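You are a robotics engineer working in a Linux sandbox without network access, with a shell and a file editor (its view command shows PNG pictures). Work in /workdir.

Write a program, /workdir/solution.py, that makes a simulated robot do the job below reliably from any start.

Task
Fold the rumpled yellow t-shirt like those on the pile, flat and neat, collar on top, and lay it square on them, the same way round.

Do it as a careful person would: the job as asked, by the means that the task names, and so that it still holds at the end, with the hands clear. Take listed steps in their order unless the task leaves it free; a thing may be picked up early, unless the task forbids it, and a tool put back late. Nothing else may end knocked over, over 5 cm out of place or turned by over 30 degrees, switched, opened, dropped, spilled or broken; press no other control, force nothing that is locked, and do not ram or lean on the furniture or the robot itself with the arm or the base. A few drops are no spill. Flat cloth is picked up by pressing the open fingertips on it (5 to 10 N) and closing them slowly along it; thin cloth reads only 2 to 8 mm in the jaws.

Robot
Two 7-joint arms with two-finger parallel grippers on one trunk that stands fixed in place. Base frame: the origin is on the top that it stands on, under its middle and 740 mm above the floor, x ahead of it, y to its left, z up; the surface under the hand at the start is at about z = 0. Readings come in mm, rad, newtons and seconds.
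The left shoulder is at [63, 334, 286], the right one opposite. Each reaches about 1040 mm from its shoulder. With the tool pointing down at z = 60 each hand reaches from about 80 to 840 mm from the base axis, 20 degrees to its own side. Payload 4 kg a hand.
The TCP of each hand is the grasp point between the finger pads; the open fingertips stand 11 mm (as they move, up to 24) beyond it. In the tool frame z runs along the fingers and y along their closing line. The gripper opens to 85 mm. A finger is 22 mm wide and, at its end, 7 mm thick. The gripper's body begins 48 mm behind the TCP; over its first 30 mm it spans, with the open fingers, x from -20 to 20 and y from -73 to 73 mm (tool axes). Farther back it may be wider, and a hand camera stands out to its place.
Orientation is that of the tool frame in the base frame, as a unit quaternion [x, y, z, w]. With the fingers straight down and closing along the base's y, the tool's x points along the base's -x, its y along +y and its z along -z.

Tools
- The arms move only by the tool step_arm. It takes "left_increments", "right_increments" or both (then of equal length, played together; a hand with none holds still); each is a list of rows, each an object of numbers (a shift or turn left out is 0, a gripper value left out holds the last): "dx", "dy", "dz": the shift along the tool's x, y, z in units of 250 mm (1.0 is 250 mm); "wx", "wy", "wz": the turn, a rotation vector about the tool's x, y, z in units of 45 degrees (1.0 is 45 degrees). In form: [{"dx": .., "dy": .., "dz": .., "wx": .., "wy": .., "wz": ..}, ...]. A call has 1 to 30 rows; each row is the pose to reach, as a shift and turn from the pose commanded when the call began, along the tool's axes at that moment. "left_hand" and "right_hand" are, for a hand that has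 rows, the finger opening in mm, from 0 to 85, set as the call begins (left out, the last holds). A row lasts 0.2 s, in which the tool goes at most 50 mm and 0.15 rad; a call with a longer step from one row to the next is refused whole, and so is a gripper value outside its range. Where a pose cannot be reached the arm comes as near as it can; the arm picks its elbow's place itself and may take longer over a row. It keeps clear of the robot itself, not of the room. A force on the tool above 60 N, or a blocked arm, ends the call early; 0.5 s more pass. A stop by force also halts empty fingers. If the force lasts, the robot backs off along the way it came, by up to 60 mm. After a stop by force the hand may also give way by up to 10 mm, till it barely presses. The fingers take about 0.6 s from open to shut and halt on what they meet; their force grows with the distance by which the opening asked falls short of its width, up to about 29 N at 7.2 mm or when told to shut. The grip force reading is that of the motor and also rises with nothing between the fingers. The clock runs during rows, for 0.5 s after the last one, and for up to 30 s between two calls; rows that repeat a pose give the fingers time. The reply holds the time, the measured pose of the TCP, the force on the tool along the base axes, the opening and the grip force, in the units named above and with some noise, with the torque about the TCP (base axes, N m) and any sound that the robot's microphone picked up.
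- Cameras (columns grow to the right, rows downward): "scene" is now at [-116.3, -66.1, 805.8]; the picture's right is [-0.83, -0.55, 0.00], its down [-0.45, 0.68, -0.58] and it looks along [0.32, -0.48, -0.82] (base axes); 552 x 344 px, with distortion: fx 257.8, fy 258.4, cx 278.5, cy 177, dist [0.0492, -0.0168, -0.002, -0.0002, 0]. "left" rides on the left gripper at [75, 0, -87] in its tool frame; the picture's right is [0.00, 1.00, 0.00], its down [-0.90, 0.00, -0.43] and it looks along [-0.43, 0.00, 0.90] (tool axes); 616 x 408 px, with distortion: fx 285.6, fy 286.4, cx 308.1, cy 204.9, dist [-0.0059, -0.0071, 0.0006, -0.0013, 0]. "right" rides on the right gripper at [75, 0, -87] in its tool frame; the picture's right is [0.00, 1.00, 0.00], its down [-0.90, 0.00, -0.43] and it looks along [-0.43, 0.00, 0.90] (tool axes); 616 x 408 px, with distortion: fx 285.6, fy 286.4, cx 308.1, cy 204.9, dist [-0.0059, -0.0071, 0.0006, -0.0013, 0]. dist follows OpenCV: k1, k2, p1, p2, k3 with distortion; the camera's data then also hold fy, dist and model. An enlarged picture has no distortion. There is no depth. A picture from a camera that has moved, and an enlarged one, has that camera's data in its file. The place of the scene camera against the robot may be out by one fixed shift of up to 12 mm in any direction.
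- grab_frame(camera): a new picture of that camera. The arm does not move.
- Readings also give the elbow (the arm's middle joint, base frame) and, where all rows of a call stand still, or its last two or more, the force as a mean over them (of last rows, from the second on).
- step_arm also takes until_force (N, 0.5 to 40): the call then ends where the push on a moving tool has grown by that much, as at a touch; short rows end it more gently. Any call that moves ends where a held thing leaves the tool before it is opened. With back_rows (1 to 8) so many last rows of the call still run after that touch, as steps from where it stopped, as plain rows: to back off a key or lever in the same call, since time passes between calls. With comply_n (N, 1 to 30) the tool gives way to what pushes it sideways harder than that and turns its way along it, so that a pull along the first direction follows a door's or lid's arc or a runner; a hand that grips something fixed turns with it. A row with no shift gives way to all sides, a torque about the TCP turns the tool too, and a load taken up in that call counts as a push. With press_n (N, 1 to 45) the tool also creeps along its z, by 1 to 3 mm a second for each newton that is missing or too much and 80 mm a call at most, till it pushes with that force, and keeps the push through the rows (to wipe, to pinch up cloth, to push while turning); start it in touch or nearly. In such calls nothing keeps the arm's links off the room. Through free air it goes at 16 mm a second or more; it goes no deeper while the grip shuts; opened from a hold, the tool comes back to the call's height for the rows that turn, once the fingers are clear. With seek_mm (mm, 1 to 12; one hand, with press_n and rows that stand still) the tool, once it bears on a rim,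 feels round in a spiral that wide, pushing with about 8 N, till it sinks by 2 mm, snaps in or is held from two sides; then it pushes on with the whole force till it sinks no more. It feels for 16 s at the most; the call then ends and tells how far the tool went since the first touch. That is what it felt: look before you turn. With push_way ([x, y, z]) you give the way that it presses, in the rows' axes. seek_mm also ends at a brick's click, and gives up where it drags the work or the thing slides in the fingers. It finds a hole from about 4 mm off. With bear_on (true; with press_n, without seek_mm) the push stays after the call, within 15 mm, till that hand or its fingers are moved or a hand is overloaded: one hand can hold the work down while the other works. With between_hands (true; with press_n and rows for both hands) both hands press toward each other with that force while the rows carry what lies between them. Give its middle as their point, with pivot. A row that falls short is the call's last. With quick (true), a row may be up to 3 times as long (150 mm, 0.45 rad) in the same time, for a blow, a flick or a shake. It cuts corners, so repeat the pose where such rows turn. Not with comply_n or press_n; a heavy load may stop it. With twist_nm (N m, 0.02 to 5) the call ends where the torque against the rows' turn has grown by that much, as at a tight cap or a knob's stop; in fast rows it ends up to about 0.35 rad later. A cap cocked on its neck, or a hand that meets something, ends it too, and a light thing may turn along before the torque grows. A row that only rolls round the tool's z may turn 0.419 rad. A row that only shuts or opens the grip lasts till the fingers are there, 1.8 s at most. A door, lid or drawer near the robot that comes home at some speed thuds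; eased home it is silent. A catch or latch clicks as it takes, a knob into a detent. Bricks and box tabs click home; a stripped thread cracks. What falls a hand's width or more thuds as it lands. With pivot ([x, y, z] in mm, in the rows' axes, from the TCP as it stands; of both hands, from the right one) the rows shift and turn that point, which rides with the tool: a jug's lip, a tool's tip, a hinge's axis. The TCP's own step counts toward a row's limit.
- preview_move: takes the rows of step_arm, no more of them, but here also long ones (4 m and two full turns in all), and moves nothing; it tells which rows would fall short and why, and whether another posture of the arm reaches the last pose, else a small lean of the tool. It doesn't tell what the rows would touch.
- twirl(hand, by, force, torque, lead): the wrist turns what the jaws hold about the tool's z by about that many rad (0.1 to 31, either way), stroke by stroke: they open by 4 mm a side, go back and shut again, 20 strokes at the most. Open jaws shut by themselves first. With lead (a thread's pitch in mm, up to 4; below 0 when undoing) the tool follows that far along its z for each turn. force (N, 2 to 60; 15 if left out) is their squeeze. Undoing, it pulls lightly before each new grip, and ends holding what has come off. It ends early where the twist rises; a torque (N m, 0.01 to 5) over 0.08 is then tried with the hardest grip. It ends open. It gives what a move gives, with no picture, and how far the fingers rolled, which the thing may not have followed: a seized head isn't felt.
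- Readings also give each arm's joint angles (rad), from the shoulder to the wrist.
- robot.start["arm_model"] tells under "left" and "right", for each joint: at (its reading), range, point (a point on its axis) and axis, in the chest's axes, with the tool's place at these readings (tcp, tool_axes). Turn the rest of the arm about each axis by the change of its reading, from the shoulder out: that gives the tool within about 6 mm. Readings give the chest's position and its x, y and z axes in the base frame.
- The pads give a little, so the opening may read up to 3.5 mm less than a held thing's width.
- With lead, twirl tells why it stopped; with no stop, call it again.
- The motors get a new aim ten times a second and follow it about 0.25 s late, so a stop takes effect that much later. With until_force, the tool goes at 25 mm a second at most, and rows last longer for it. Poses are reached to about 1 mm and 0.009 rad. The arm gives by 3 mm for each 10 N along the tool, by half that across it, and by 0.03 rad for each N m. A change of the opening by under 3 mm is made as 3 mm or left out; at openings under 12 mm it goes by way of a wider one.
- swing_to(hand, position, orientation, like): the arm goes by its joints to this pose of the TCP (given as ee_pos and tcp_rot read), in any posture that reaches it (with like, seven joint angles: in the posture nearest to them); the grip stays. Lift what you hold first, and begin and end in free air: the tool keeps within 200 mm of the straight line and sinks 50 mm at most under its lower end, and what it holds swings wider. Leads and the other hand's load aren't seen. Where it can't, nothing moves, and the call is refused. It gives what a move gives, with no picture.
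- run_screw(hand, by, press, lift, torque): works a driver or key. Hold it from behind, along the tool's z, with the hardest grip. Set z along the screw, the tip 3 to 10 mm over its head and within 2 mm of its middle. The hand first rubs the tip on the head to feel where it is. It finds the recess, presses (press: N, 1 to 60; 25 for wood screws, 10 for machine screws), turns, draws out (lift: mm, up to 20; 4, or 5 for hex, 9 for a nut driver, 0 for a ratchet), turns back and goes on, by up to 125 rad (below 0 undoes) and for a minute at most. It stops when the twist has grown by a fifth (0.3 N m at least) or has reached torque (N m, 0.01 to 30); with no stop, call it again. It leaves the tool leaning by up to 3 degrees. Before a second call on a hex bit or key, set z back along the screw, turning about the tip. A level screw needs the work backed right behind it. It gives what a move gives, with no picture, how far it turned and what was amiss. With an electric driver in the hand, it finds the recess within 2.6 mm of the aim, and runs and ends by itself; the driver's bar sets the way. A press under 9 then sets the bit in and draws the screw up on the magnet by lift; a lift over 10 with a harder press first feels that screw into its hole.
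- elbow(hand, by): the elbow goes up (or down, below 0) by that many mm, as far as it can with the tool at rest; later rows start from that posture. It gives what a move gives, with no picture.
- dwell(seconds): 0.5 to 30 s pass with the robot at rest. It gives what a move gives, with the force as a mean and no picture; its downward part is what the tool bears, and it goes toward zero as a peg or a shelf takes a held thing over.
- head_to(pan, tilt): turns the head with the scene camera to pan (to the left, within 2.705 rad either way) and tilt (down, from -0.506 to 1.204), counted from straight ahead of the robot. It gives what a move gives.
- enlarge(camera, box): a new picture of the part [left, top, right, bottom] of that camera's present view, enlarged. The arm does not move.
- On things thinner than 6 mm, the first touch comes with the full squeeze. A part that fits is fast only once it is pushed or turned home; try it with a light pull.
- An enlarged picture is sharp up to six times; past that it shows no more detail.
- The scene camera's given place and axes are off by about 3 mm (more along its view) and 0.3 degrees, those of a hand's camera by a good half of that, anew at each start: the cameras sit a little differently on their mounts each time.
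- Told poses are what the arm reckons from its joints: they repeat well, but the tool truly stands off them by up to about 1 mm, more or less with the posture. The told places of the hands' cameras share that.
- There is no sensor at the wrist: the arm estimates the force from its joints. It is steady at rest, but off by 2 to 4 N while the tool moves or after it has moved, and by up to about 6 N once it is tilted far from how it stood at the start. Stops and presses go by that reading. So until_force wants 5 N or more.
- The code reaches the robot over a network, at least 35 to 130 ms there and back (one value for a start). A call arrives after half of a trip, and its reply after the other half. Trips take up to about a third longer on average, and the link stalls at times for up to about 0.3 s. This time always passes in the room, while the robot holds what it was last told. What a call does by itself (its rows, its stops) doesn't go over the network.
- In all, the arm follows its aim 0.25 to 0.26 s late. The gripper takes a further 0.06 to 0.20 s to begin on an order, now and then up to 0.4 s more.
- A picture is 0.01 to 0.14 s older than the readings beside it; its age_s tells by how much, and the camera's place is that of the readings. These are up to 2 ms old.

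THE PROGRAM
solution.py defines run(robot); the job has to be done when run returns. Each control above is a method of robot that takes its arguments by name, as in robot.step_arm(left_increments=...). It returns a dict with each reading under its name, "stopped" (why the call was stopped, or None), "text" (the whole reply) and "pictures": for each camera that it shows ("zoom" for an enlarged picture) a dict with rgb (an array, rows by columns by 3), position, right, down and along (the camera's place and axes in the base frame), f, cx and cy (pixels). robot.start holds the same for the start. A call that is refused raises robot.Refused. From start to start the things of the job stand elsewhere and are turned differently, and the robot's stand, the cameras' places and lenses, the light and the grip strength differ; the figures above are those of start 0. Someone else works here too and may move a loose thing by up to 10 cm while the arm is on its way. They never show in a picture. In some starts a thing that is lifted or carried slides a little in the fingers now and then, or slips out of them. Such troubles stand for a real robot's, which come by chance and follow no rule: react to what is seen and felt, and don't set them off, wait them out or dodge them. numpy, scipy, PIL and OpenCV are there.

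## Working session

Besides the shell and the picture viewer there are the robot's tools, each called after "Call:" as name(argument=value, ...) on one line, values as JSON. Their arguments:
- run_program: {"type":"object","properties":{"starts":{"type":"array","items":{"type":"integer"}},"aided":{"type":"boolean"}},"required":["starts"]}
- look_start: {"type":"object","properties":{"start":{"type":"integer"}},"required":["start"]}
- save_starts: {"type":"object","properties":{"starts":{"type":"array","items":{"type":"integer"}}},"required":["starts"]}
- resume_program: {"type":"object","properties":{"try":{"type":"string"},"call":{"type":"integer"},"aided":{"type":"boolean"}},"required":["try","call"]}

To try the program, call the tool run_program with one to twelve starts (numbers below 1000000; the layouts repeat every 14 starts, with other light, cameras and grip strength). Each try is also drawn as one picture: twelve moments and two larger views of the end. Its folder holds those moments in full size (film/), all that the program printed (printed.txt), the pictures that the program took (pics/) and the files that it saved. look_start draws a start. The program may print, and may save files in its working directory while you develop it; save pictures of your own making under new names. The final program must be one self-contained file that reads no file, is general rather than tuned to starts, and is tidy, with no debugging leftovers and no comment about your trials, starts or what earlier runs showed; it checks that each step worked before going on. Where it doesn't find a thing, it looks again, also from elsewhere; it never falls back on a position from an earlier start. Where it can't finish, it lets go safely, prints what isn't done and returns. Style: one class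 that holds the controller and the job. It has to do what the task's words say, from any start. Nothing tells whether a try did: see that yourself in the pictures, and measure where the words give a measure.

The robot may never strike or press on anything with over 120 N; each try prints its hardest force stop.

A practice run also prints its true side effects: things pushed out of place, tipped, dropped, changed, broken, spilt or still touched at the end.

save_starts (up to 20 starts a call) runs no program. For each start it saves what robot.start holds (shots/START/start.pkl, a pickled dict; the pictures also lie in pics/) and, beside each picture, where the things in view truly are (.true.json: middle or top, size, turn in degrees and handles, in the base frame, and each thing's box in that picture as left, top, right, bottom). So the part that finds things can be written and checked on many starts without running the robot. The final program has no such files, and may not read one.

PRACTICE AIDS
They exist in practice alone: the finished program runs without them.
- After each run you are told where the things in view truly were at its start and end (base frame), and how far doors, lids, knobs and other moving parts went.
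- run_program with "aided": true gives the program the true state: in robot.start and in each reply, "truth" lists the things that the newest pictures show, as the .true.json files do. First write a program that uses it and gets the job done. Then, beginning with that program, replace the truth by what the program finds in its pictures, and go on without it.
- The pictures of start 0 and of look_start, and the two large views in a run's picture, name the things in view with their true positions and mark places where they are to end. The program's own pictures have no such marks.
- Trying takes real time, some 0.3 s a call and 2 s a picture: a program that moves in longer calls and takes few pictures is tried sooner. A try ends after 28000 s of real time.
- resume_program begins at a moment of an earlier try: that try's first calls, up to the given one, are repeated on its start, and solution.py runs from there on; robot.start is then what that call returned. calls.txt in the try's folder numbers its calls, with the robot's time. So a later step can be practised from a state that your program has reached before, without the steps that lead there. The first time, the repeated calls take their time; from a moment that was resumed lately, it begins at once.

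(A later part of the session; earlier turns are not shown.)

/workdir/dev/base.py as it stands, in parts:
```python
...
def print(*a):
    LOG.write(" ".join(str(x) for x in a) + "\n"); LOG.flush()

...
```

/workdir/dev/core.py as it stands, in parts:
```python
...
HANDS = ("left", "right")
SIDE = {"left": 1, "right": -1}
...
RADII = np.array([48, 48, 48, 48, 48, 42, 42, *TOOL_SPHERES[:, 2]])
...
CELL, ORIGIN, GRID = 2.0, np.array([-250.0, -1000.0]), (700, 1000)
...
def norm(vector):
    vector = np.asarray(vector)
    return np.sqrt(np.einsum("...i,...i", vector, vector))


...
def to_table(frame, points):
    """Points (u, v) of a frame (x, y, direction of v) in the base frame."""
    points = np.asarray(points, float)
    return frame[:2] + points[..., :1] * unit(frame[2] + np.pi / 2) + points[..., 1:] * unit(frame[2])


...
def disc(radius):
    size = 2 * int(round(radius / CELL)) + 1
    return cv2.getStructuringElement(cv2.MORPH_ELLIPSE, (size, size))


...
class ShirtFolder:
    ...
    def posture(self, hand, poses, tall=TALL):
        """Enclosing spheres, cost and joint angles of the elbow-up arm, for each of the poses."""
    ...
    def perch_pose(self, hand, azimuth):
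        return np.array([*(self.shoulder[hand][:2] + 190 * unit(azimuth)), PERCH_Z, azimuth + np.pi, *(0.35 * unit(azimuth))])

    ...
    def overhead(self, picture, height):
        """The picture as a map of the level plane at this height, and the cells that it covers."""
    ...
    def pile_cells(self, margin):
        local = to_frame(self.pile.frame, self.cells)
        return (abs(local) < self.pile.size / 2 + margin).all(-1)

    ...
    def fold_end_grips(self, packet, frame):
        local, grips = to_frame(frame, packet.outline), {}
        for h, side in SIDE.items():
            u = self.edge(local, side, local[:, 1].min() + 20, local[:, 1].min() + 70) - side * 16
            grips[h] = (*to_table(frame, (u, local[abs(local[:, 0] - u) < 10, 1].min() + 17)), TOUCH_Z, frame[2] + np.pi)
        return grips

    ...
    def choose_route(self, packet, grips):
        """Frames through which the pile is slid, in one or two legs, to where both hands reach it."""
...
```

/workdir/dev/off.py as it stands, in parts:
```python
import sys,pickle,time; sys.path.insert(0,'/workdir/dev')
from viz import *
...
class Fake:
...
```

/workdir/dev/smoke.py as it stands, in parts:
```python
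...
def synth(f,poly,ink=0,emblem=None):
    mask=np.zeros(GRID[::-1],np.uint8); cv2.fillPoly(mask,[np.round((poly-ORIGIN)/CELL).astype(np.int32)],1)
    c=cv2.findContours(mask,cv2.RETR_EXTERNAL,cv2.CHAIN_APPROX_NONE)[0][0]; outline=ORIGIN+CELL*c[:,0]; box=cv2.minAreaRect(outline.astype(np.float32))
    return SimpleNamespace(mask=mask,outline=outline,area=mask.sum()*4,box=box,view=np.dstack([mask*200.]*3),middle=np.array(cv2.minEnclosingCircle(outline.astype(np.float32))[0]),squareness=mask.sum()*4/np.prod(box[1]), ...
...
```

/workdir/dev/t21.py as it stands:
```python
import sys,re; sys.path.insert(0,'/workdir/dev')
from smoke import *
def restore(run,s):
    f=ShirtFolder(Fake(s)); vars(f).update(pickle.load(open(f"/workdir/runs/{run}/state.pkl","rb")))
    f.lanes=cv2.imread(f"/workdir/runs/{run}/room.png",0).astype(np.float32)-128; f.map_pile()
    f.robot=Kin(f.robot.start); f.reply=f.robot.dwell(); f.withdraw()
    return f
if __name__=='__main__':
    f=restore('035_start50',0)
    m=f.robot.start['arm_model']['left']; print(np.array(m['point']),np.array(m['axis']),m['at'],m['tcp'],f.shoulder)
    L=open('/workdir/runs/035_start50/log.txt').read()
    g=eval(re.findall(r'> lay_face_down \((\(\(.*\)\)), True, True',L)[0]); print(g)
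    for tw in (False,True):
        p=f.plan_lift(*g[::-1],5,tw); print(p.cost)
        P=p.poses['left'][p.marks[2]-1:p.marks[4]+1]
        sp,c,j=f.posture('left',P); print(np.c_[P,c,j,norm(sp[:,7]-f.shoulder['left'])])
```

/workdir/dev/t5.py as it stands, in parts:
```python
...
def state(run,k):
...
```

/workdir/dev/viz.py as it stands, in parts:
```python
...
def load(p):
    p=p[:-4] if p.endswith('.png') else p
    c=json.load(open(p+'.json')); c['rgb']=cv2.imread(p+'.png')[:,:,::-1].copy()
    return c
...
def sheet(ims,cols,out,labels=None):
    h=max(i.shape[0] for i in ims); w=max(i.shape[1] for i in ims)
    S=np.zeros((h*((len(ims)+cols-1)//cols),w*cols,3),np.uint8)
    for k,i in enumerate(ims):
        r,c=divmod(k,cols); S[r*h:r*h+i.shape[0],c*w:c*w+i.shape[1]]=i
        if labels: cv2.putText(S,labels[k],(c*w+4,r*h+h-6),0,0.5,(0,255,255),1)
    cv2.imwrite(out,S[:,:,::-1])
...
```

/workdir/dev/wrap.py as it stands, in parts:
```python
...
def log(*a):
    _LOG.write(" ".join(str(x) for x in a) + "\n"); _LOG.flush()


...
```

View /workdir/v/s.png

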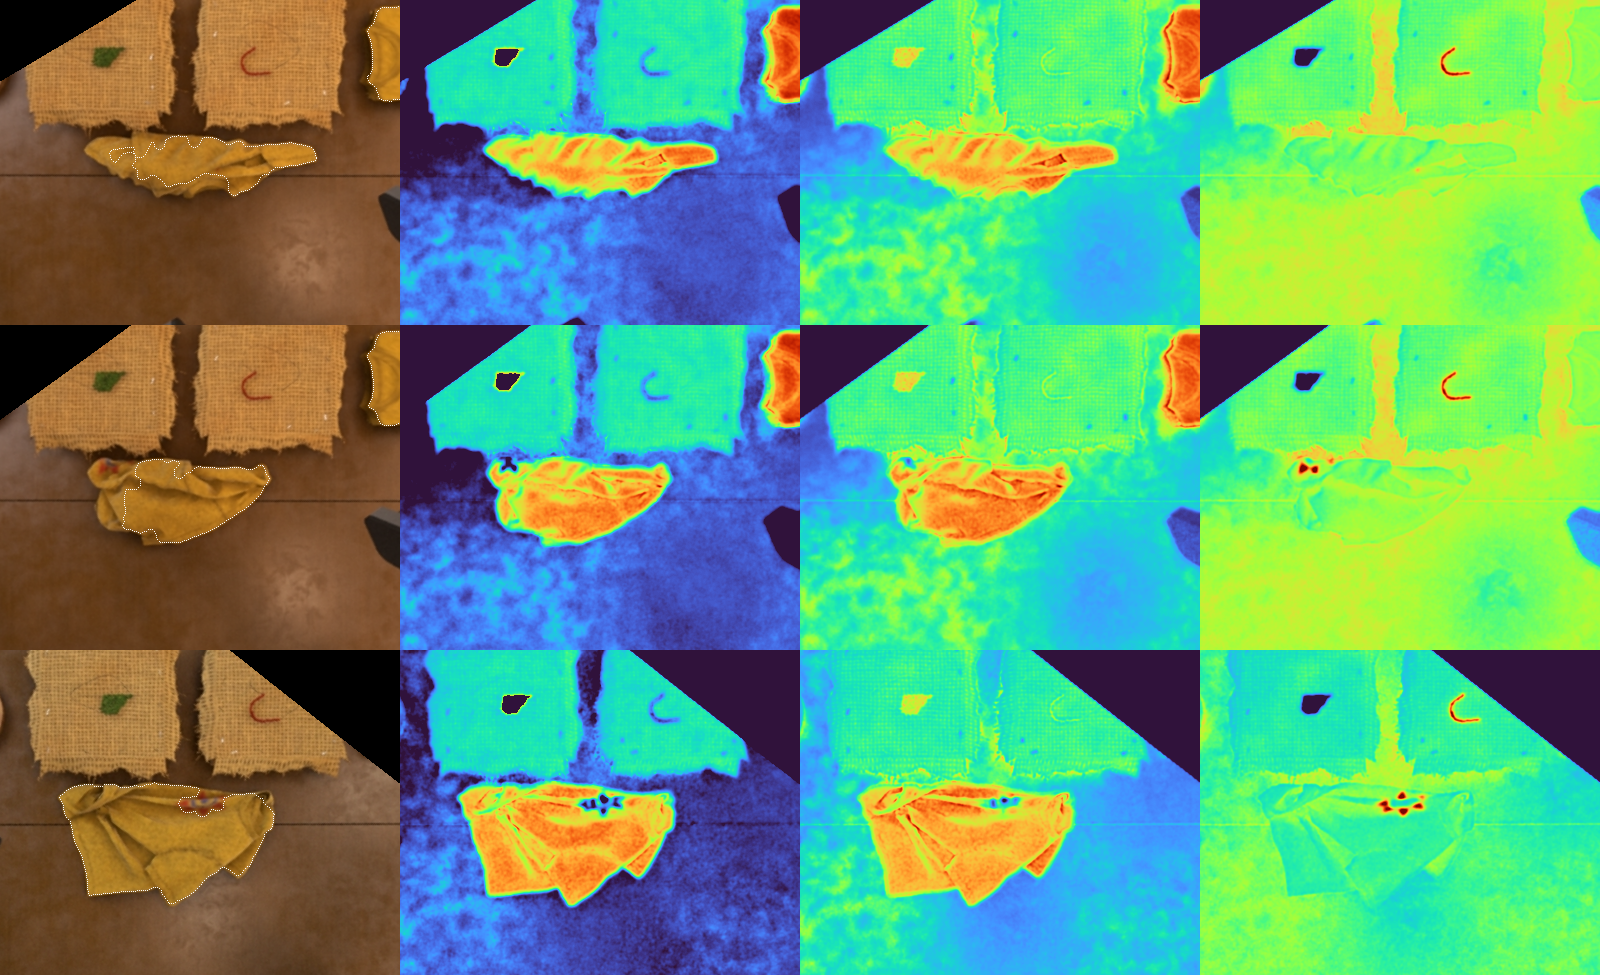

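```bash
cd /workdir; ls runs | sed 's/_.*//' | uniq -c | tail -12; cat > dev/t23.py <<'E'
import sys; sys.path.insert(0,'/workdir/dev')
from off import *
f=ShirtFolder(Fake(0))
rnd=np.random.default_rng(0)
for d in sorted(glob.glob('/workdir/runs/03[2-5]_start*')):
    try: vars(f).update(pickle.load(open(d+"/state.pkl","rb")))
    except Exception: continue
    wo=f.pile_cells(22)
    fs=sorted(glob.glob(d+'/pics/*_left.png')+glob.glob(d+'/pics/*_right.png'),key=lambda p:int(os.path.basename(p).split('_')[0]))[5:]
    out=[]
    for p in fs[:len(fs)*2//3][::max(1,len(fs)//9)][:6]:
        view,seen=f.overhead(load(p),5)
        red, green, blue = cv2.split(np.log(cv2.GaussianBlur(view, (0, 0), 0.7) + 12))
        y = (green - blue - 0.5 * (red - green) + 0.25 * (green - 5)) * (red > green + 0.04)*~wo
        level = cv2.erode(cv2.GaussianBlur(y, (0, 0), 3), disc(20)).max()
        A=[]
        for dl in (0.2,0.25,0.3,0.35,0.4,0.45):
            m=cv2.morphologyEx((y>level-dl).astype(np.uint8),cv2.MORPH_OPEN,disc(3)); m=cv2.morphologyEx(m,cv2.MORPH_CLOSE,disc(10))
            cs=cv2.findContours(m,0,1)[0]; A.append(max([cv2.contourArea(c) for c in cs],default=1))
        A=np.array(A); out.append(f"{os.path.basename(p)[:5]} {level:.2f} "+",".join(f"{a/A[2]*100-100:.0f}" for a in A[[0,1,3,4,5]]))
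    print(os.path.basename(d)[2:].replace('_start','/'),' | '.join(out),flush=True)
E
export OMP_NUM_THREADS=1; python3 dev/t23.py
```

```text
      8 024
     12 025
      1 026
      1 027
      1 028
      1 029
      1 030
      1 031
      1 032
     12 033
     12 034
     12 035
3/14 049_l 0.94 -5,-2,2,5,7 | 055_l 0.95 -5,-2,2,4,7 | 080_r 0.93 -5,-2,2,5,7 | 088_l 0.98 -6,-3,2,4,6 | 112_r 0.95 -3,-1,1,2,3 | 119_l 0.97 -2,-1,1,2,3
3/15 048_r 0.83 -10,-5,3,6,96 | 081_l 0.92 -7,-3,2,4,7 | 112_r 0.88 -6,-3,2,4,6 | 142_r 0.87 -4,-2,2,4,5 | 169_r 0.89 -3,-1,1,2,3 | 208_r 0.88 -2,-1,1,2,3
3/16 046_l 0.88 -6,-2,2,4,6 | 052_l 0.87 -6,-3,2,4,6 | 075_l 0.92 -3,-1,1,3,4 | 081_l 0.90 -3,-1,1,3,4 | 103_l 0.91 -2,-1,1,2,3 | 125_l 0.90 -2,-1,1,2,3
3/17 046_l 0.89 -10,-3,2,4,7 | 077_l 0.90 -4,-2,1,3,4 | 107_l 0.90 -6,-2,1,2,4 | 135_l 0.89 -4,-2,2,3,5 | 161_l 0.88 -8,-4,2,4,6 | 207_l 0.91 -2,-1,1,2,3
3/18 051_l 0.92 -5,-3,2,5,7 | 075_r 0.87 -5,-2,2,4,6 | 081_r 0.88 -5,-2,2,4,6 | 105_r 0.90 -3,-1,1,3,4 | 111_r 0.88 -3,-1,1,2,4 | 134_l 0.94 -11,-8,2,3,5
3/19 046_l 0.85 -8,-4,2,4,6 | 052_l 0.86 -10,-3,2,4,6 | 076_l 0.88 -5,-2,1,3,4 | 082_l 0.87 -5,-2,1,3,4 | 106_l 0.87 -2,-1,1,2,3 | 126_l 0.89 -2,-1,1,2,3
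3/20 049_r 0.94 -4,-2,2,3,5 | 074_r 0.93 -4,-2,2,3,5 | 095_r 0.95 -2,-1,1,2,3 | 121_r 0.94 -3,-1,1,2,4 | 140_l 0.92 -2,-1,1,2,3 | 160_l 0.93 -3,-1,1,2,3
3/21 046_l 0.81 -5,-2,2,3,5 | 077_l 0.88 -3,-2,3,4,5 | 106_l 0.85 -4,-2,2,4,6 | 134_l 0.85 -7,-2,2,4,6 | 175_l 0.88 -2,-1,1,2,3 | 201_l 0.88 -2,-1,1,2,3
3/22 049_l 0.89 -5,-3,3,5,7 | 054_l 0.88 -5,-2,2,4,6 | 079_l 0.91 -7,-3,2,5,8 | 086_r 0.89 -6,-3,3,5,8 | 110_r 0.85 -4,-2,2,4,7 | 115_r 0.85 -5,-2,2,4,6
3/23 045_r 0.74 -4,-2,2,4,88 | 053_l 0.79 -5,-2,2,4,16 | 077_l 0.84 -5,-3,2,4,5 | 083_l 0.80 -6,-3,2,3,5 | 106_l 0.80 -3,-1,1,2,3 | 127_l 0.83 -2,-1,1,2,3
3/25 050_l 0.89 -9,-4,3,6,10 | 076_l 0.89 -7,-2,2,6,7 | 081_l 0.89 -10,-5,2,3,4 | 105_l 0.88 -3,-1,1,2,3 | 127_l 0.88 -3,-1,1,2,3 | 148_r 0.89 -3,-1,1,2,3
3/27 047_l 0.94 -5,-2,2,4,6 | 053_l 0.93 -5,-2,2,4,6 | 077_l 0.97 -3,-2,2,3,4 | 082_l 0.97 -3,-2,2,3,4 | 106_l 0.96 -4,-2,1,3,4 | 111_l 0.98 -4,-2,1,3,4
4/28 046_r 0.81 -6,-3,2,5,7 | 094_r 0.82 -2,-1,1,2,3 | 135_l 0.86 -3,-1,1,2,3 | 176_r 0.85 -3,-1,1,3,4 | 212_r 0.80 -3,-2,2,3,27 | 231_r 1.00 -3,-1,1,3,4
4/29 048_r 0.85 -7,-3,3,6,9 | 082_l 0.89 -7,-3,2,4,6 | 112_l 0.91 -3,-1,1,2,4 | 154_l 0.90 -3,-1,1,2,3 | 193_l 0.88 -3,-1,1,2,3 | 228_l 0.86 -3,-1,1,3,4
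4/30 046_l 0.82 -4,-2,1,3,4 | 052_l 0.84 -4,-1,2,3,4 | 076_l 0.85 -3,-1,1,3,4 | 082_l 0.85 -3,-1,1,3,4 | 107_l 0.84 -2,-1,1,2,3 | 128_l 0.86 -2,-1,1,2,3
4/31 046_l 0.90 -9,-4,2,4,6 | 071_l 0.97 -6,-3,2,4,5 | 076_l 0.97 -6,-3,2,3,5 | 100_l 0.95 -3,-2,1,3,4 | 105_l 0.94 -3,-1,1,3,4 | 127_l 0.94 -5,-2,1,2,4
4/32 047_r 0.81 -14,-6,4,7,88 | 055_l 0.87 -9,-4,3,5,7 | 081_l 0.91 -5,-2,2,4,6 | 086_l 0.93 -5,-2,2,4,5 | 111_l 0.92 -5,-2,1,2,3 | 128_l 0.90 -6,-1,1,2,3
4/33 047_l 0.80 -5,-2,2,3,5 | 077_l 0.83 -3,-2,2,3,4 | 106_l 0.80 -6,-2,2,4,5 | 134_l 0.78 -4,-2,2,3,4 | 170_l 0.78 -5,-2,2,4,6 | 196_l 0.79 -3,-1,1,2,3
4/35 047_l 0.91 -4,-2,2,3,5 | 071_l 0.92 -3,-1,1,2,3 | 076_l 0.90 -4,-1,1,2,3 | 097_l 0.91 -2,-1,1,2,3 | 117_l 0.92 -2,-1,1,2,3 | 137_l 0.91 -3,-1,1,2,3
4/36 047_r 0.89 -9,-4,3,5,8 | 074_l 0.90 -3,-1,1,3,4 | 079_l 0.90 -3,-1,1,3,4 | 102_r 0.88 -2,-1,1,2,3 | 119_l 0.90 -2,-1,1,2,3 | 136_l 0.90 -2,-1,1,2,3
4/38 046_r 0.83 -7,-3,3,5,8 | 087_l 0.85 -6,-3,3,6,8 | 134_r 0.79 -5,-2,2,4,19 | 169_l 0.86 -4,-2,2,3,5 | 219_l 0.86 -2,-1,1,2,3 | 277_l 0.90 -2,-1,1,2,3
4/39 049_l 0.89 -13,-2,2,3,5 | 074_l 0.90 -5,-2,2,3,5 | 096_l 0.89 -2,-1,1,2,3 | 119_l 0.90 -2,-1,1,2,3 | 138_l 0.91 -2,-1,1,2,3 | 156_l 0.87 -3,-1,2,3,5
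4/40 046_r 0.89 -6,-3,2,5,7 | 094_l 0.88 -2,-1,1,2,3 | 127_l 0.88 -2,-1,1,2,3 | 165_l 0.88 -10,-3,2,4,7 | 193_l 0.89 -4,-2,1,3,4 | 217_l 0.90 -2,-1,1,2,3
4/41 045_l 0.88 -4,-2,2,3,5 | 071_l 0.92 -4,-2,1,2,3 | 076_l 0.91 -3,-2,1,2,3 | 098_l 0.92 -2,-1,1,2,3 | 121_l 0.92 -2,-1,1,2,3 | 140_l 0.93 -2,-1,1,2,3
5/42 048_r 0.93 -6,-3,2,4,6 | 073_r 0.96 -5,-2,2,4,5 | 079_r 0.97 -5,-2,2,4,5 | 104_r 0.97 -2,-1,1,2,3 | 121_l 0.93 -2,-1,1,2,3 | 144_r 0.93 -2,-1,1,2,3
5/43 048_r 0.86 -7,-3,5,8,91 | 081_l 0.94 -3,-1,1,3,4 | 126_r 0.95 -3,-2,1,3,4 | 170_l 0.97 -3,-1,1,3,4 | 207_r 0.91 -4,-2,2,3,20 | 235_l 0.95 -11,-5,6,9,13
5/44 048_l 0.87 -7,-2,2,3,5 | 103_l 0.90 -4,-1,1,2,3 | 172_l 0.92 -2,-1,1,2,3 | 232_l 0.86 -3,-2,1,3,4 | 275_l 0.84 -3,-2,2,3,5 | 308_l 0.90 -4,-2,2,3,5
5/45 047_l 0.76 -6,-3,2,4,9 | 086_l 0.86 -4,-1,2,3,4 | 153_l 0.82 -3,-1,1,2,3 | 201_l 0.80 -4,-2,1,3,4 | 247_l 0.82 -4,-2,1,3,4 | 281_l 0.78 -7,-3,10,12,13
5/46 048_r 0.86 -8,-3,3,5,7 | 056_l 0.89 -5,-2,2,4,6 | 082_r 0.82 -4,-2,2,5,127 | 089_l 0.87 -4,-2,2,4,6 | 105_l 0.86 -4,-2,2,4,6 | 126_r 0.85 -5,-2,2,4,6
5/47 049_l 0.95 -8,-3,2,4,6 | 080_l 0.98 -6,-2,2,3,5 | 110_l 0.96 -3,-1,1,2,3 | 157_l 0.95 -3,-1,1,2,3 | 197_l 0.98 -3,-1,1,2,3 | 238_l 0.94 -3,-1,1,2,3
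5/48 049_r 0.89 -8,-3,3,7,9 | 119_r 0.81 -10,-4,5,88,390 | 197_r 0.91 -13,-5,4,7,10 | 256_r 0.93 -8,-3,4,7,9 | 333_r 0.86 -7,-3,3,5,184 | 405_r 0.89 -3,-2,2,3,4
5/49 054_l 0.87 -5,-2,2,4,6 | 093_l 0.93 -3,-2,1,3,4 | 144_l 0.93 -2,-1,1,2,3 | 207_l 0.90 -3,-1,1,3,4 | 252_l 0.91 -8,-3,11,13,15 | 302_l 0.93 -3,-1,1,2,3
5/50 049_r 0.95 -7,-3,4,8,11 | 161_r 0.95 -2,-1,1,2,3 | 240_r 1.14 -11,-4,2,3,4 | 318_r 0.46 -33,-25,27,30,32 | 373_r 0.93 -7,-3,3,5,8 | 447_r 0.93 -4,-2,2,4,6
5/51 050_r 0.82 -6,-3,2,5,7 | 119_l 0.87 -2,-1,1,2,3 | 183_l 0.90 -2,-1,1,3,4 | 225_r 0.37 -49,-39,51,518,518 | 273_r 0.83 -5,-2,2,4,5 | 305_r 0.39 -60,-52,28,424,424
5/52 047_r 0.86 -10,-3,2,4,6 | 109_r 0.86 -4,-2,2,3,5 | 194_r 0.83 -4,-2,2,4,52 | 249_l 0.90 -3,-2,1,3,5 | 329_r 0.84 -4,-2,2,3,5 | 386_r 0.87 -4,-2,2,3,5
5/53 051_l 0.85 -5,-3,2,4,6 | 148_l 0.86 -3,-1,1,2,3 | 225_r 0.85 -4,-2,2,3,5 | 280_r 0.84 -6,-3,3,6,8 | 321_r 0.42 -35,-15,35,37,363 | 386_l 0.88 -4,-2,2,3,5
```

```bash
cd /workdir; export OMP_NUM_THREADS=1; python3 dev/t21.py | tail -42; grep -n "choose_route\|state\|TRUTH pile" runs/035_start43/log.txt | cut -c1-260 | tail -12
```

```text
[[  60.   330.  -128.3]
 [  63.4  334.2    0. ]
 [ 182.7  244.6  148.5]
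 [ 294.2  145.   296.7]
 [ 456.8   14.8  307. ]
 [ 541.2  -48.9  312.3]
 [ 541.2  -49.1  144.9]] [[ 0.    0.   -1.  ]
 [ 0.63  0.77  0.  ]
 [ 0.55 -0.45  0.71]
 [ 0.6   0.8   0.04]
 [ 0.8  -0.6   0.05]
 [ 0.6   0.8  -0.  ]
 [ 0.   -0.   -1.  ]] [0.68661, 0.78732, 0.06283, 0.73374, -0.04468, 1.62089, 2.49652] [541.2, -49.2, 2.8] {'left': array([ 59.9, 330. , 285.8]), 'right': array([  59.9, -330. ,  285.8])}
((338.97, 242.98, 28, 1.94), (71.26, 138.26, 28, 1.94))
84.34670446188969
[[ 68.82 128.8  203.5    0.37   0.15   0.     0.07   1.75  -0.1    0.     2.34   0.18   0.94   0.91 303.57]
 [ 66.04 136.24 108.     0.37   0.26   0.1    0.24   1.89   0.26   0.     2.46   0.37   0.63   0.56 265.24]
 [ 64.73 135.73  28.     0.37   0.33   0.13   3.59   1.96   0.6    0.     2.5    0.74   0.38   0.08 253.23]
 [ 73.59 136.17  70.     0.37   0.     0.15   0.94   1.51   0.37   0.     2.49   0.02   0.43   1.24 257.08]]
126.50496643463124
[[ 68.82 128.8  203.5    3.51   0.15   0.     0.07   1.75  -0.1    0.     2.34   0.18   0.94  -2.23 303.57]
 [ 67.34 136.74 108.     3.51   0.2    0.08   1.41   1.81   0.22   0.     2.49   0.32   0.57  -2.46 255.77]
 [ 84.32 143.31  28.     3.51  -0.65  -0.25  82.31   0.5    0.83   0.     2.54  -1.12   0.58   0.31 240.72]
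 [ 79.59 136.17  70.     3.51  -0.3    0.15   0.34   1.14   0.45   0.     2.43  -0.39   0.57  -1.14 274.9 ]]
17:    TRUTH pile [682.0, -485.0, 31.0] 1.0
18:    TRUTH pile [689.0, -474.0, 10.0] -1.0
26:   state namespace(frame=array([ 683.31, -486.63,    1.59]), size=array([184.45, 224.26]), top=36.72999854727782, ink=4948.0, emblem=array([  1.19, -36.58])) None None
27:   state namespace(frame=array([ 683.31, -486.63,    1.59]), size=array([184.45, 224.26]), top=36.72999854727782, ink=4948.0, emblem=array([  1.19, -36.58])) None None
29:   state namespace(frame=array([ 683.31, -486.63,    1.59]), size=array([184.45, 224.26]), top=36.72999854727782, ink=4948.0, emblem=array([  1.19, -36.58])) [152.   216.    -1.06] [300.  10.]
594:    TRUTH pile [682.0, -485.0, 31.0] 1.0
595:    TRUTH pile [689.0, -474.0, 10.0] -1.0
598:   state namespace(frame=array([ 683.2 , -486.51,    1.59]), size=array([184.45, 224.26]), top=36.72999854727782, ink=4948.0, emblem=array([  1.19, -36.58])) [152.   216.    -1.06] [300.  10.]
599:[828s 3247r] > choose_route ({area=35620.00 box=((303.24, -52.99), (181.92, 212.13), 29.90) middle=[300.3  -46.84] squareness=0.92 ink=0.00}, dict)
600:  TROUBLE in choose_route the pile cannot be brought within reach of both hands
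```

```bash
cd /workdir; export OMP_NUM_THREADS=1; cat > dev/t24.py <<'E'
import sys; sys.path.insert(0,'/workdir/dev')
from t21 import *
f=restore('035_start43',1)
rect=np.array([(-1,-1),(1,-1),(1,1),(-1,1)])*[91,106]
fr=np.array([303.24,-52.99,np.radians(29.9-90)])
p=synth(f,to_table(fr,rect)); grips=f.fold_end_grips(p,fr); print(grips)
pt=f.plan_turn_over; pp=f.plan_push
def turn(g,pile):
    r=pt(g,pile); print('turn',pile,round(r.cost)); return r
f.plan_turn_over=turn
try: print(f.choose_route(p,grips))
except Trouble as e: print(e)
im=np.dstack([np.clip(f.lanes*2+128,0,255)]*3).astype(np.uint8); im[f.lanes<0]=(120,0,0)
im[p.mask>0]=(200,200,0); im[f.pile_cells(0)]=(255,160,0)
sheet([up(im)],1,'v/s.png')
E
rm -f v/s.png; python3 dev/t24.py | head -50
```

```text
{'left': (np.float64(323.93259228047833), np.float64(61.80121335041886), 28, np.float64(2.092649773141201)), 'right': (np.float64(193.998339323148), np.float64(-12.160980423250123), 28, np.float64(2.092649773141201))}
turn [ 543.35 -489.81    1.59] 12430
turn [ 563.34 -489.36    1.59] 16064
turn [ 583.34 -488.9     1.59] 20501
turn [ 603.33 -488.45    1.59] 25816
turn [ 623.33 -487.99    1.59] 32191
turn [ 643.32 -487.54    1.59] 39719
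turn [ 682.4  -446.64    1.59] 34395
turn [ 523.35 -490.26    1.59] 9453
turn [ 723.3  -485.72    1.59] 83550
turn [ 684.22 -526.62    1.59] 91549
turn [ 502.45 -450.73    1.59] 1592
turn [ 532.44 -450.05    1.59] 2880
turn [ 562.43 -449.37    1.59] 5470
turn [ 592.42 -448.68    1.59] 9562
turn [ 622.42 -448.      1.59] 15506
turn [ 472.46 -451.41    1.59] 1158
the pile cannot be brought within reach of both hands
```

View /workdir/v/s.png

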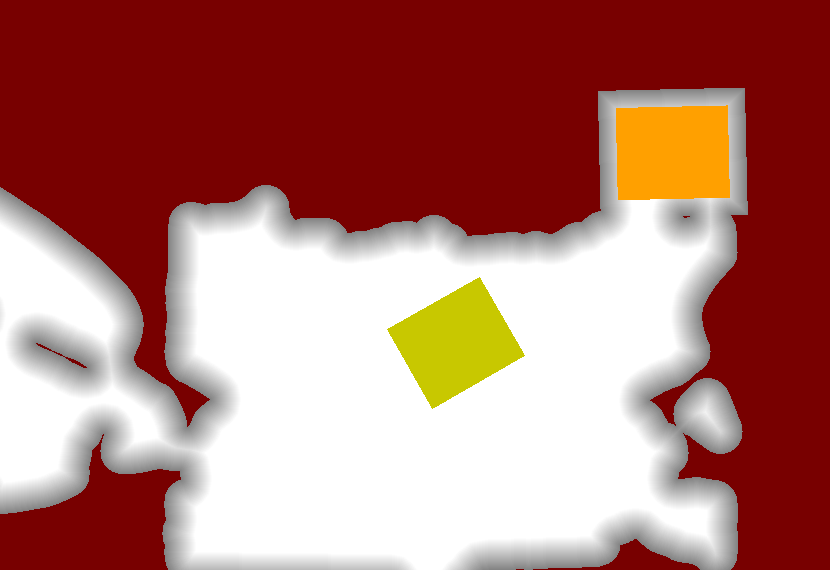

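```bash
cd /workdir; export OMP_NUM_THREADS=1; cat > dev/t25.py <<'E'
import sys; sys.path.insert(0,'/workdir/dev')
from t21 import *
ims=[]
for run in sys.argv[1:]:
    s=int(run.split('start')[1])%14
    f=restore(run,s)
    pic=load(sorted(glob.glob(f'/workdir/runs/{run}/pics/*_scene.png'))[1])
    im=f.overhead(pic,0)[0].astype(np.uint8).copy()
    im[abs(f.lanes)<2.5]=(0,255,255)
    ims.append(up(im,-100,900,-800,800 if s in (2,3,5,7,13) else 600))
sheet(ims,3,'v/s.png',sys.argv[1:])
E
rm -f v/s.png; python3 dev/t25.py 035_start43 035_start42 035_start46 035_start48 035_start50 035_start53 035_start51 035_start52 034_start29
```

```text
(no output)
```

View /workdir/v/s.png

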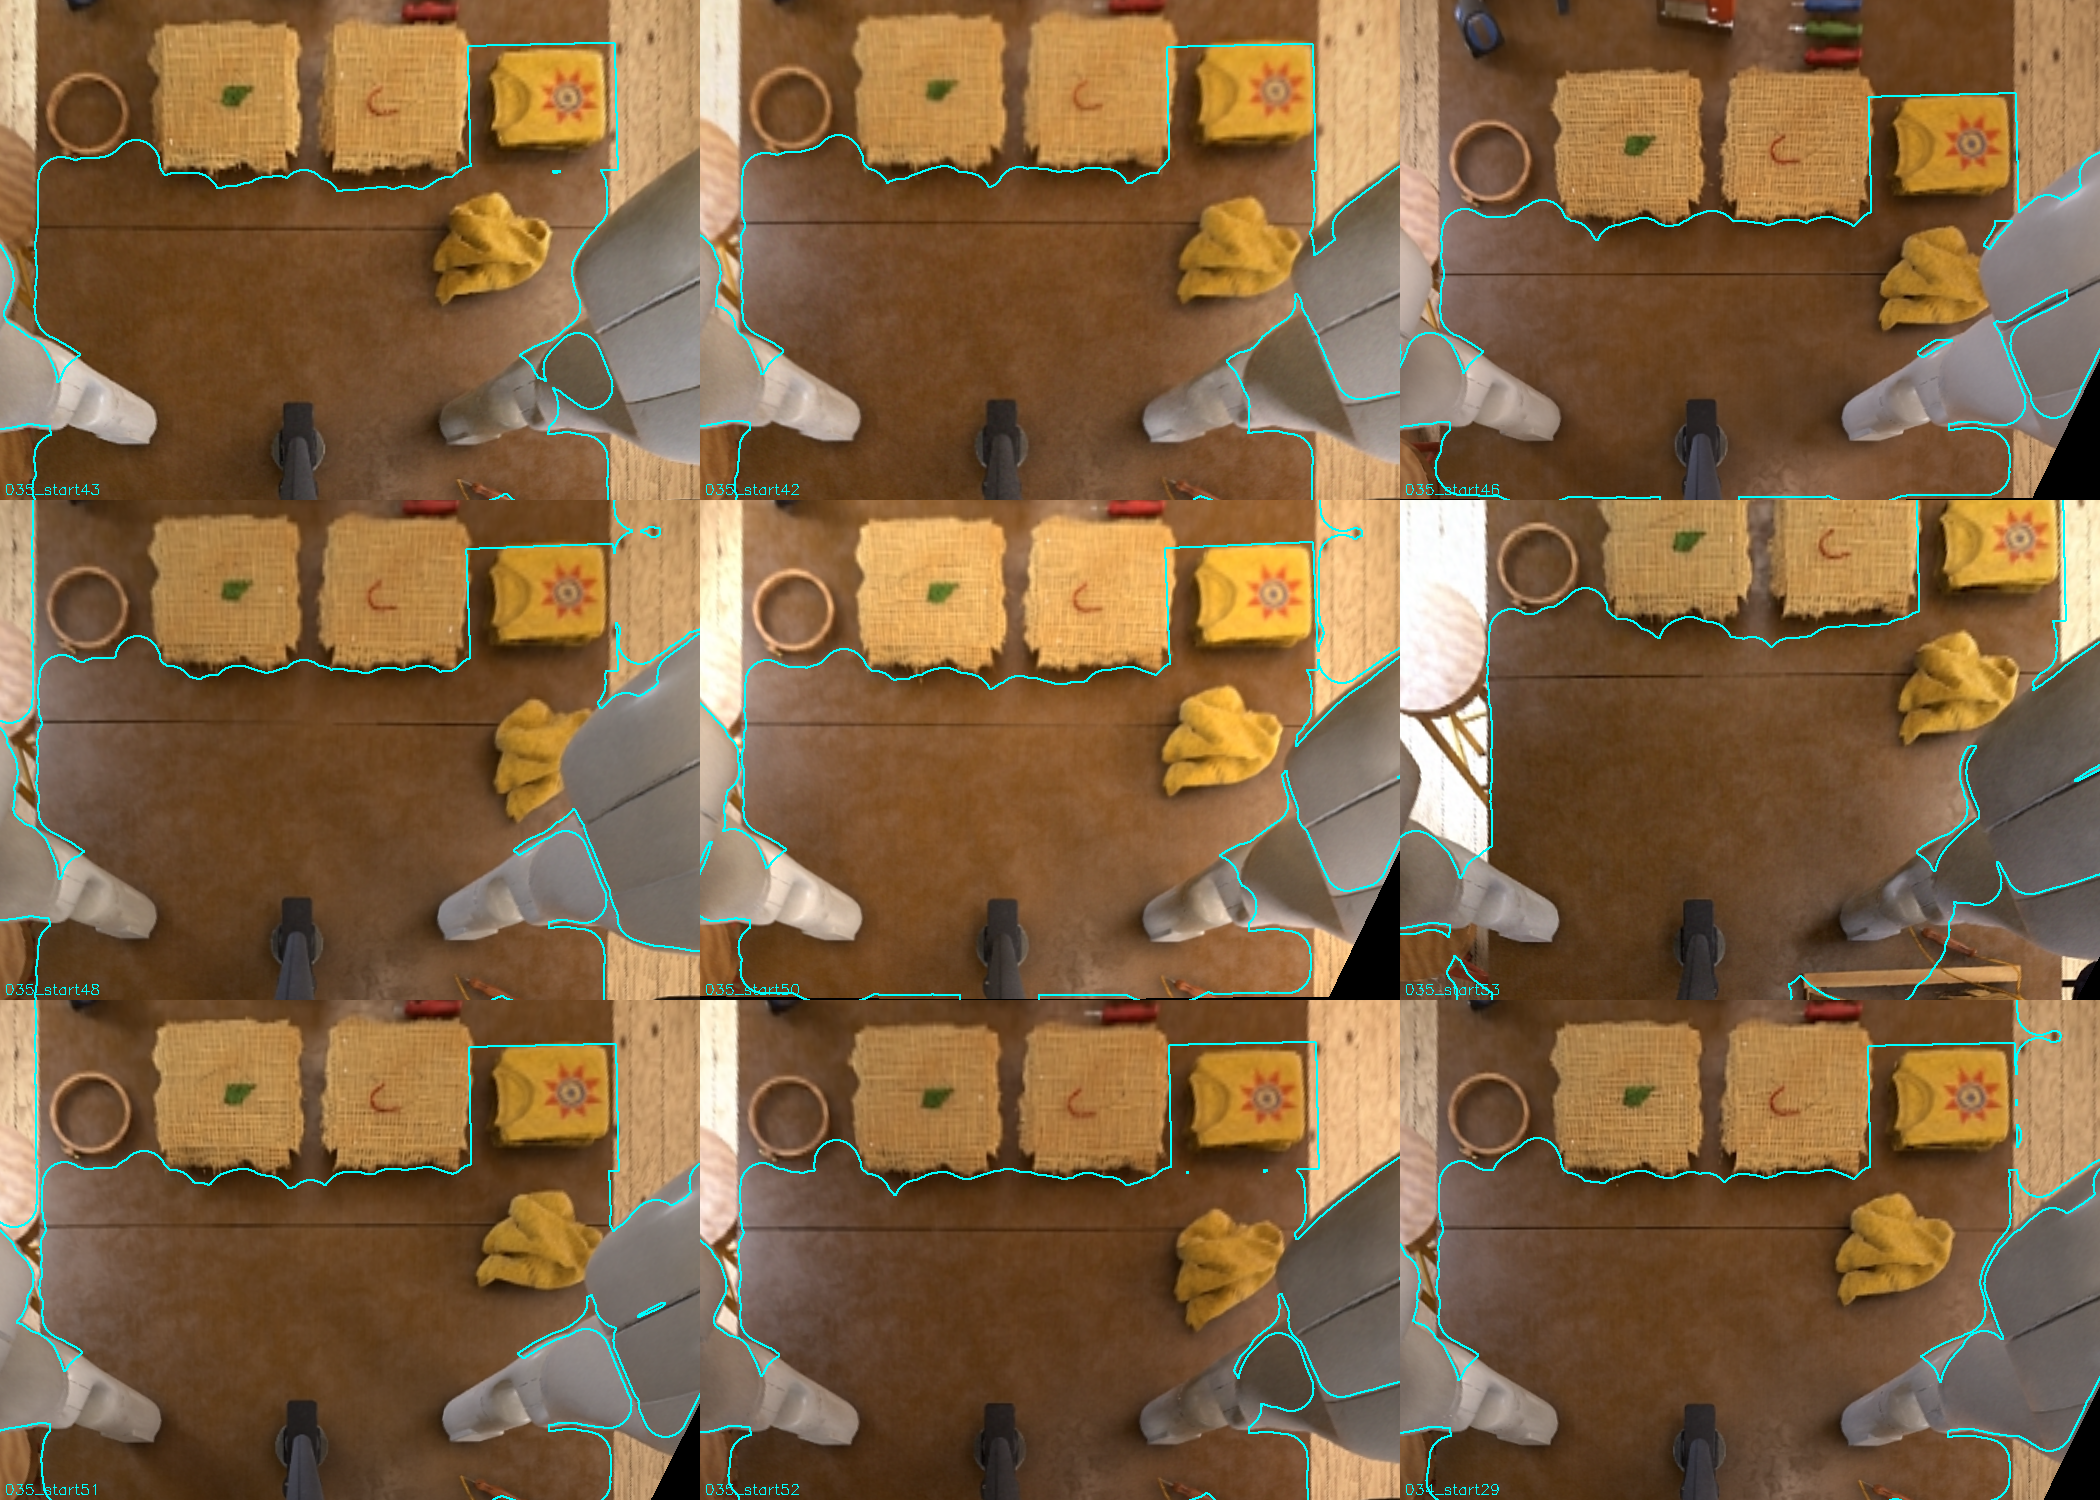

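```bash
cd /workdir; export OMP_NUM_THREADS=1; cat > dev/t26.py <<'E'
import sys; sys.path.insert(0,'/workdir/dev')
from t21 import *
ims=[]
run='035_start43'
f=restore(run,1)
pic=load(sorted(glob.glob(f'/workdir/runs/{run}/pics/*_scene.png'))[1]); eye=np.array(pic['position']); print(eye)
for out in (1.2,0.9,0.6,0.3,0.0,-0.3):
    im=f.overhead(pic,0)[0].astype(np.uint8).copy()
    rays=np.dstack([f.cells,np.zeros(GRID[::-1])])-eye; rays/=norm(rays)[...,None]
    hid=np.zeros(GRID[::-1],bool)
    for h in HANDS:
        sp=f.posture(h,f.perch_pose(h,SIDE[h]*out)[None])[0][0]
        sp2=np.r_[sp,(sp[:6]+sp[1:7])/2]; R=np.r_[RADII,RADII[:6]]
        for c,r in zip(sp2,R):
            d=c-eye; t=rays@d; hid|=(t>0)&(d@d-t*t<r*r)
    im[hid]=im[hid]//2+np.array([0,0,120],np.uint8)
    ims.append(up(im,-100,900,-900,900))
sheet(ims,2,'v/s.png',[str(o) for o in (1.2,0.9,0.6,0.3,0.0,-0.3)])
E
rm -f v/s.png; python3 dev/t26.py; sed -n 1,9p runs/035_start43/log.txt | cut -c1-330
```

```text
[-87.6  -0.1 798.7]
  #1 [1.1] dwel  {'seconds': 0.5} 
MODE 0
  #2 [5.2] step 14 {} |l [204, 215, 540] F=[-0.2, -0.1, 0.7] w=85.0 g=0.1 j=[0.8, -0.4, -0.0, 1.5, 0.1, 1.8, 2.3] |r [235, -388, 540] F=[0.6, -0.2, -0.3] w=85.0 g=0.1 j=[0.3, -0.5, 0.3, 1.4, 0.2, 1.9, -2.8] 
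[5s 3r] > survey ()
  #3 [13.5] swin 0 {'hand': 'left'} |l [129, 507, 540] F=[1.1, 0.6, 0.3] w=85.0 g=0.0 j=[-1.1, -0.4, 0.0, 1.5, 0.0, 1.8, -0.0] 
  #4 [22.3] swin 0 {'hand': 'right'} |r [129, -507, 540] F=[2.2, 0.1, -0.7] w=85.0 g=0.0 j=[-1.2, -0.4, 0.0, 1.5, 0.0, 1.8, -0.0] 
  #5 [23.9] head  {'pan': 0, 'tilt': 1.05} 
  #6 picture {'camera': 'scene'}
    TRUTH [[378, -368, 1], [414, -424, 1], [438, -460, 5], [327, -303, 1]] [401, -489, 1] 0.24 73.0
```

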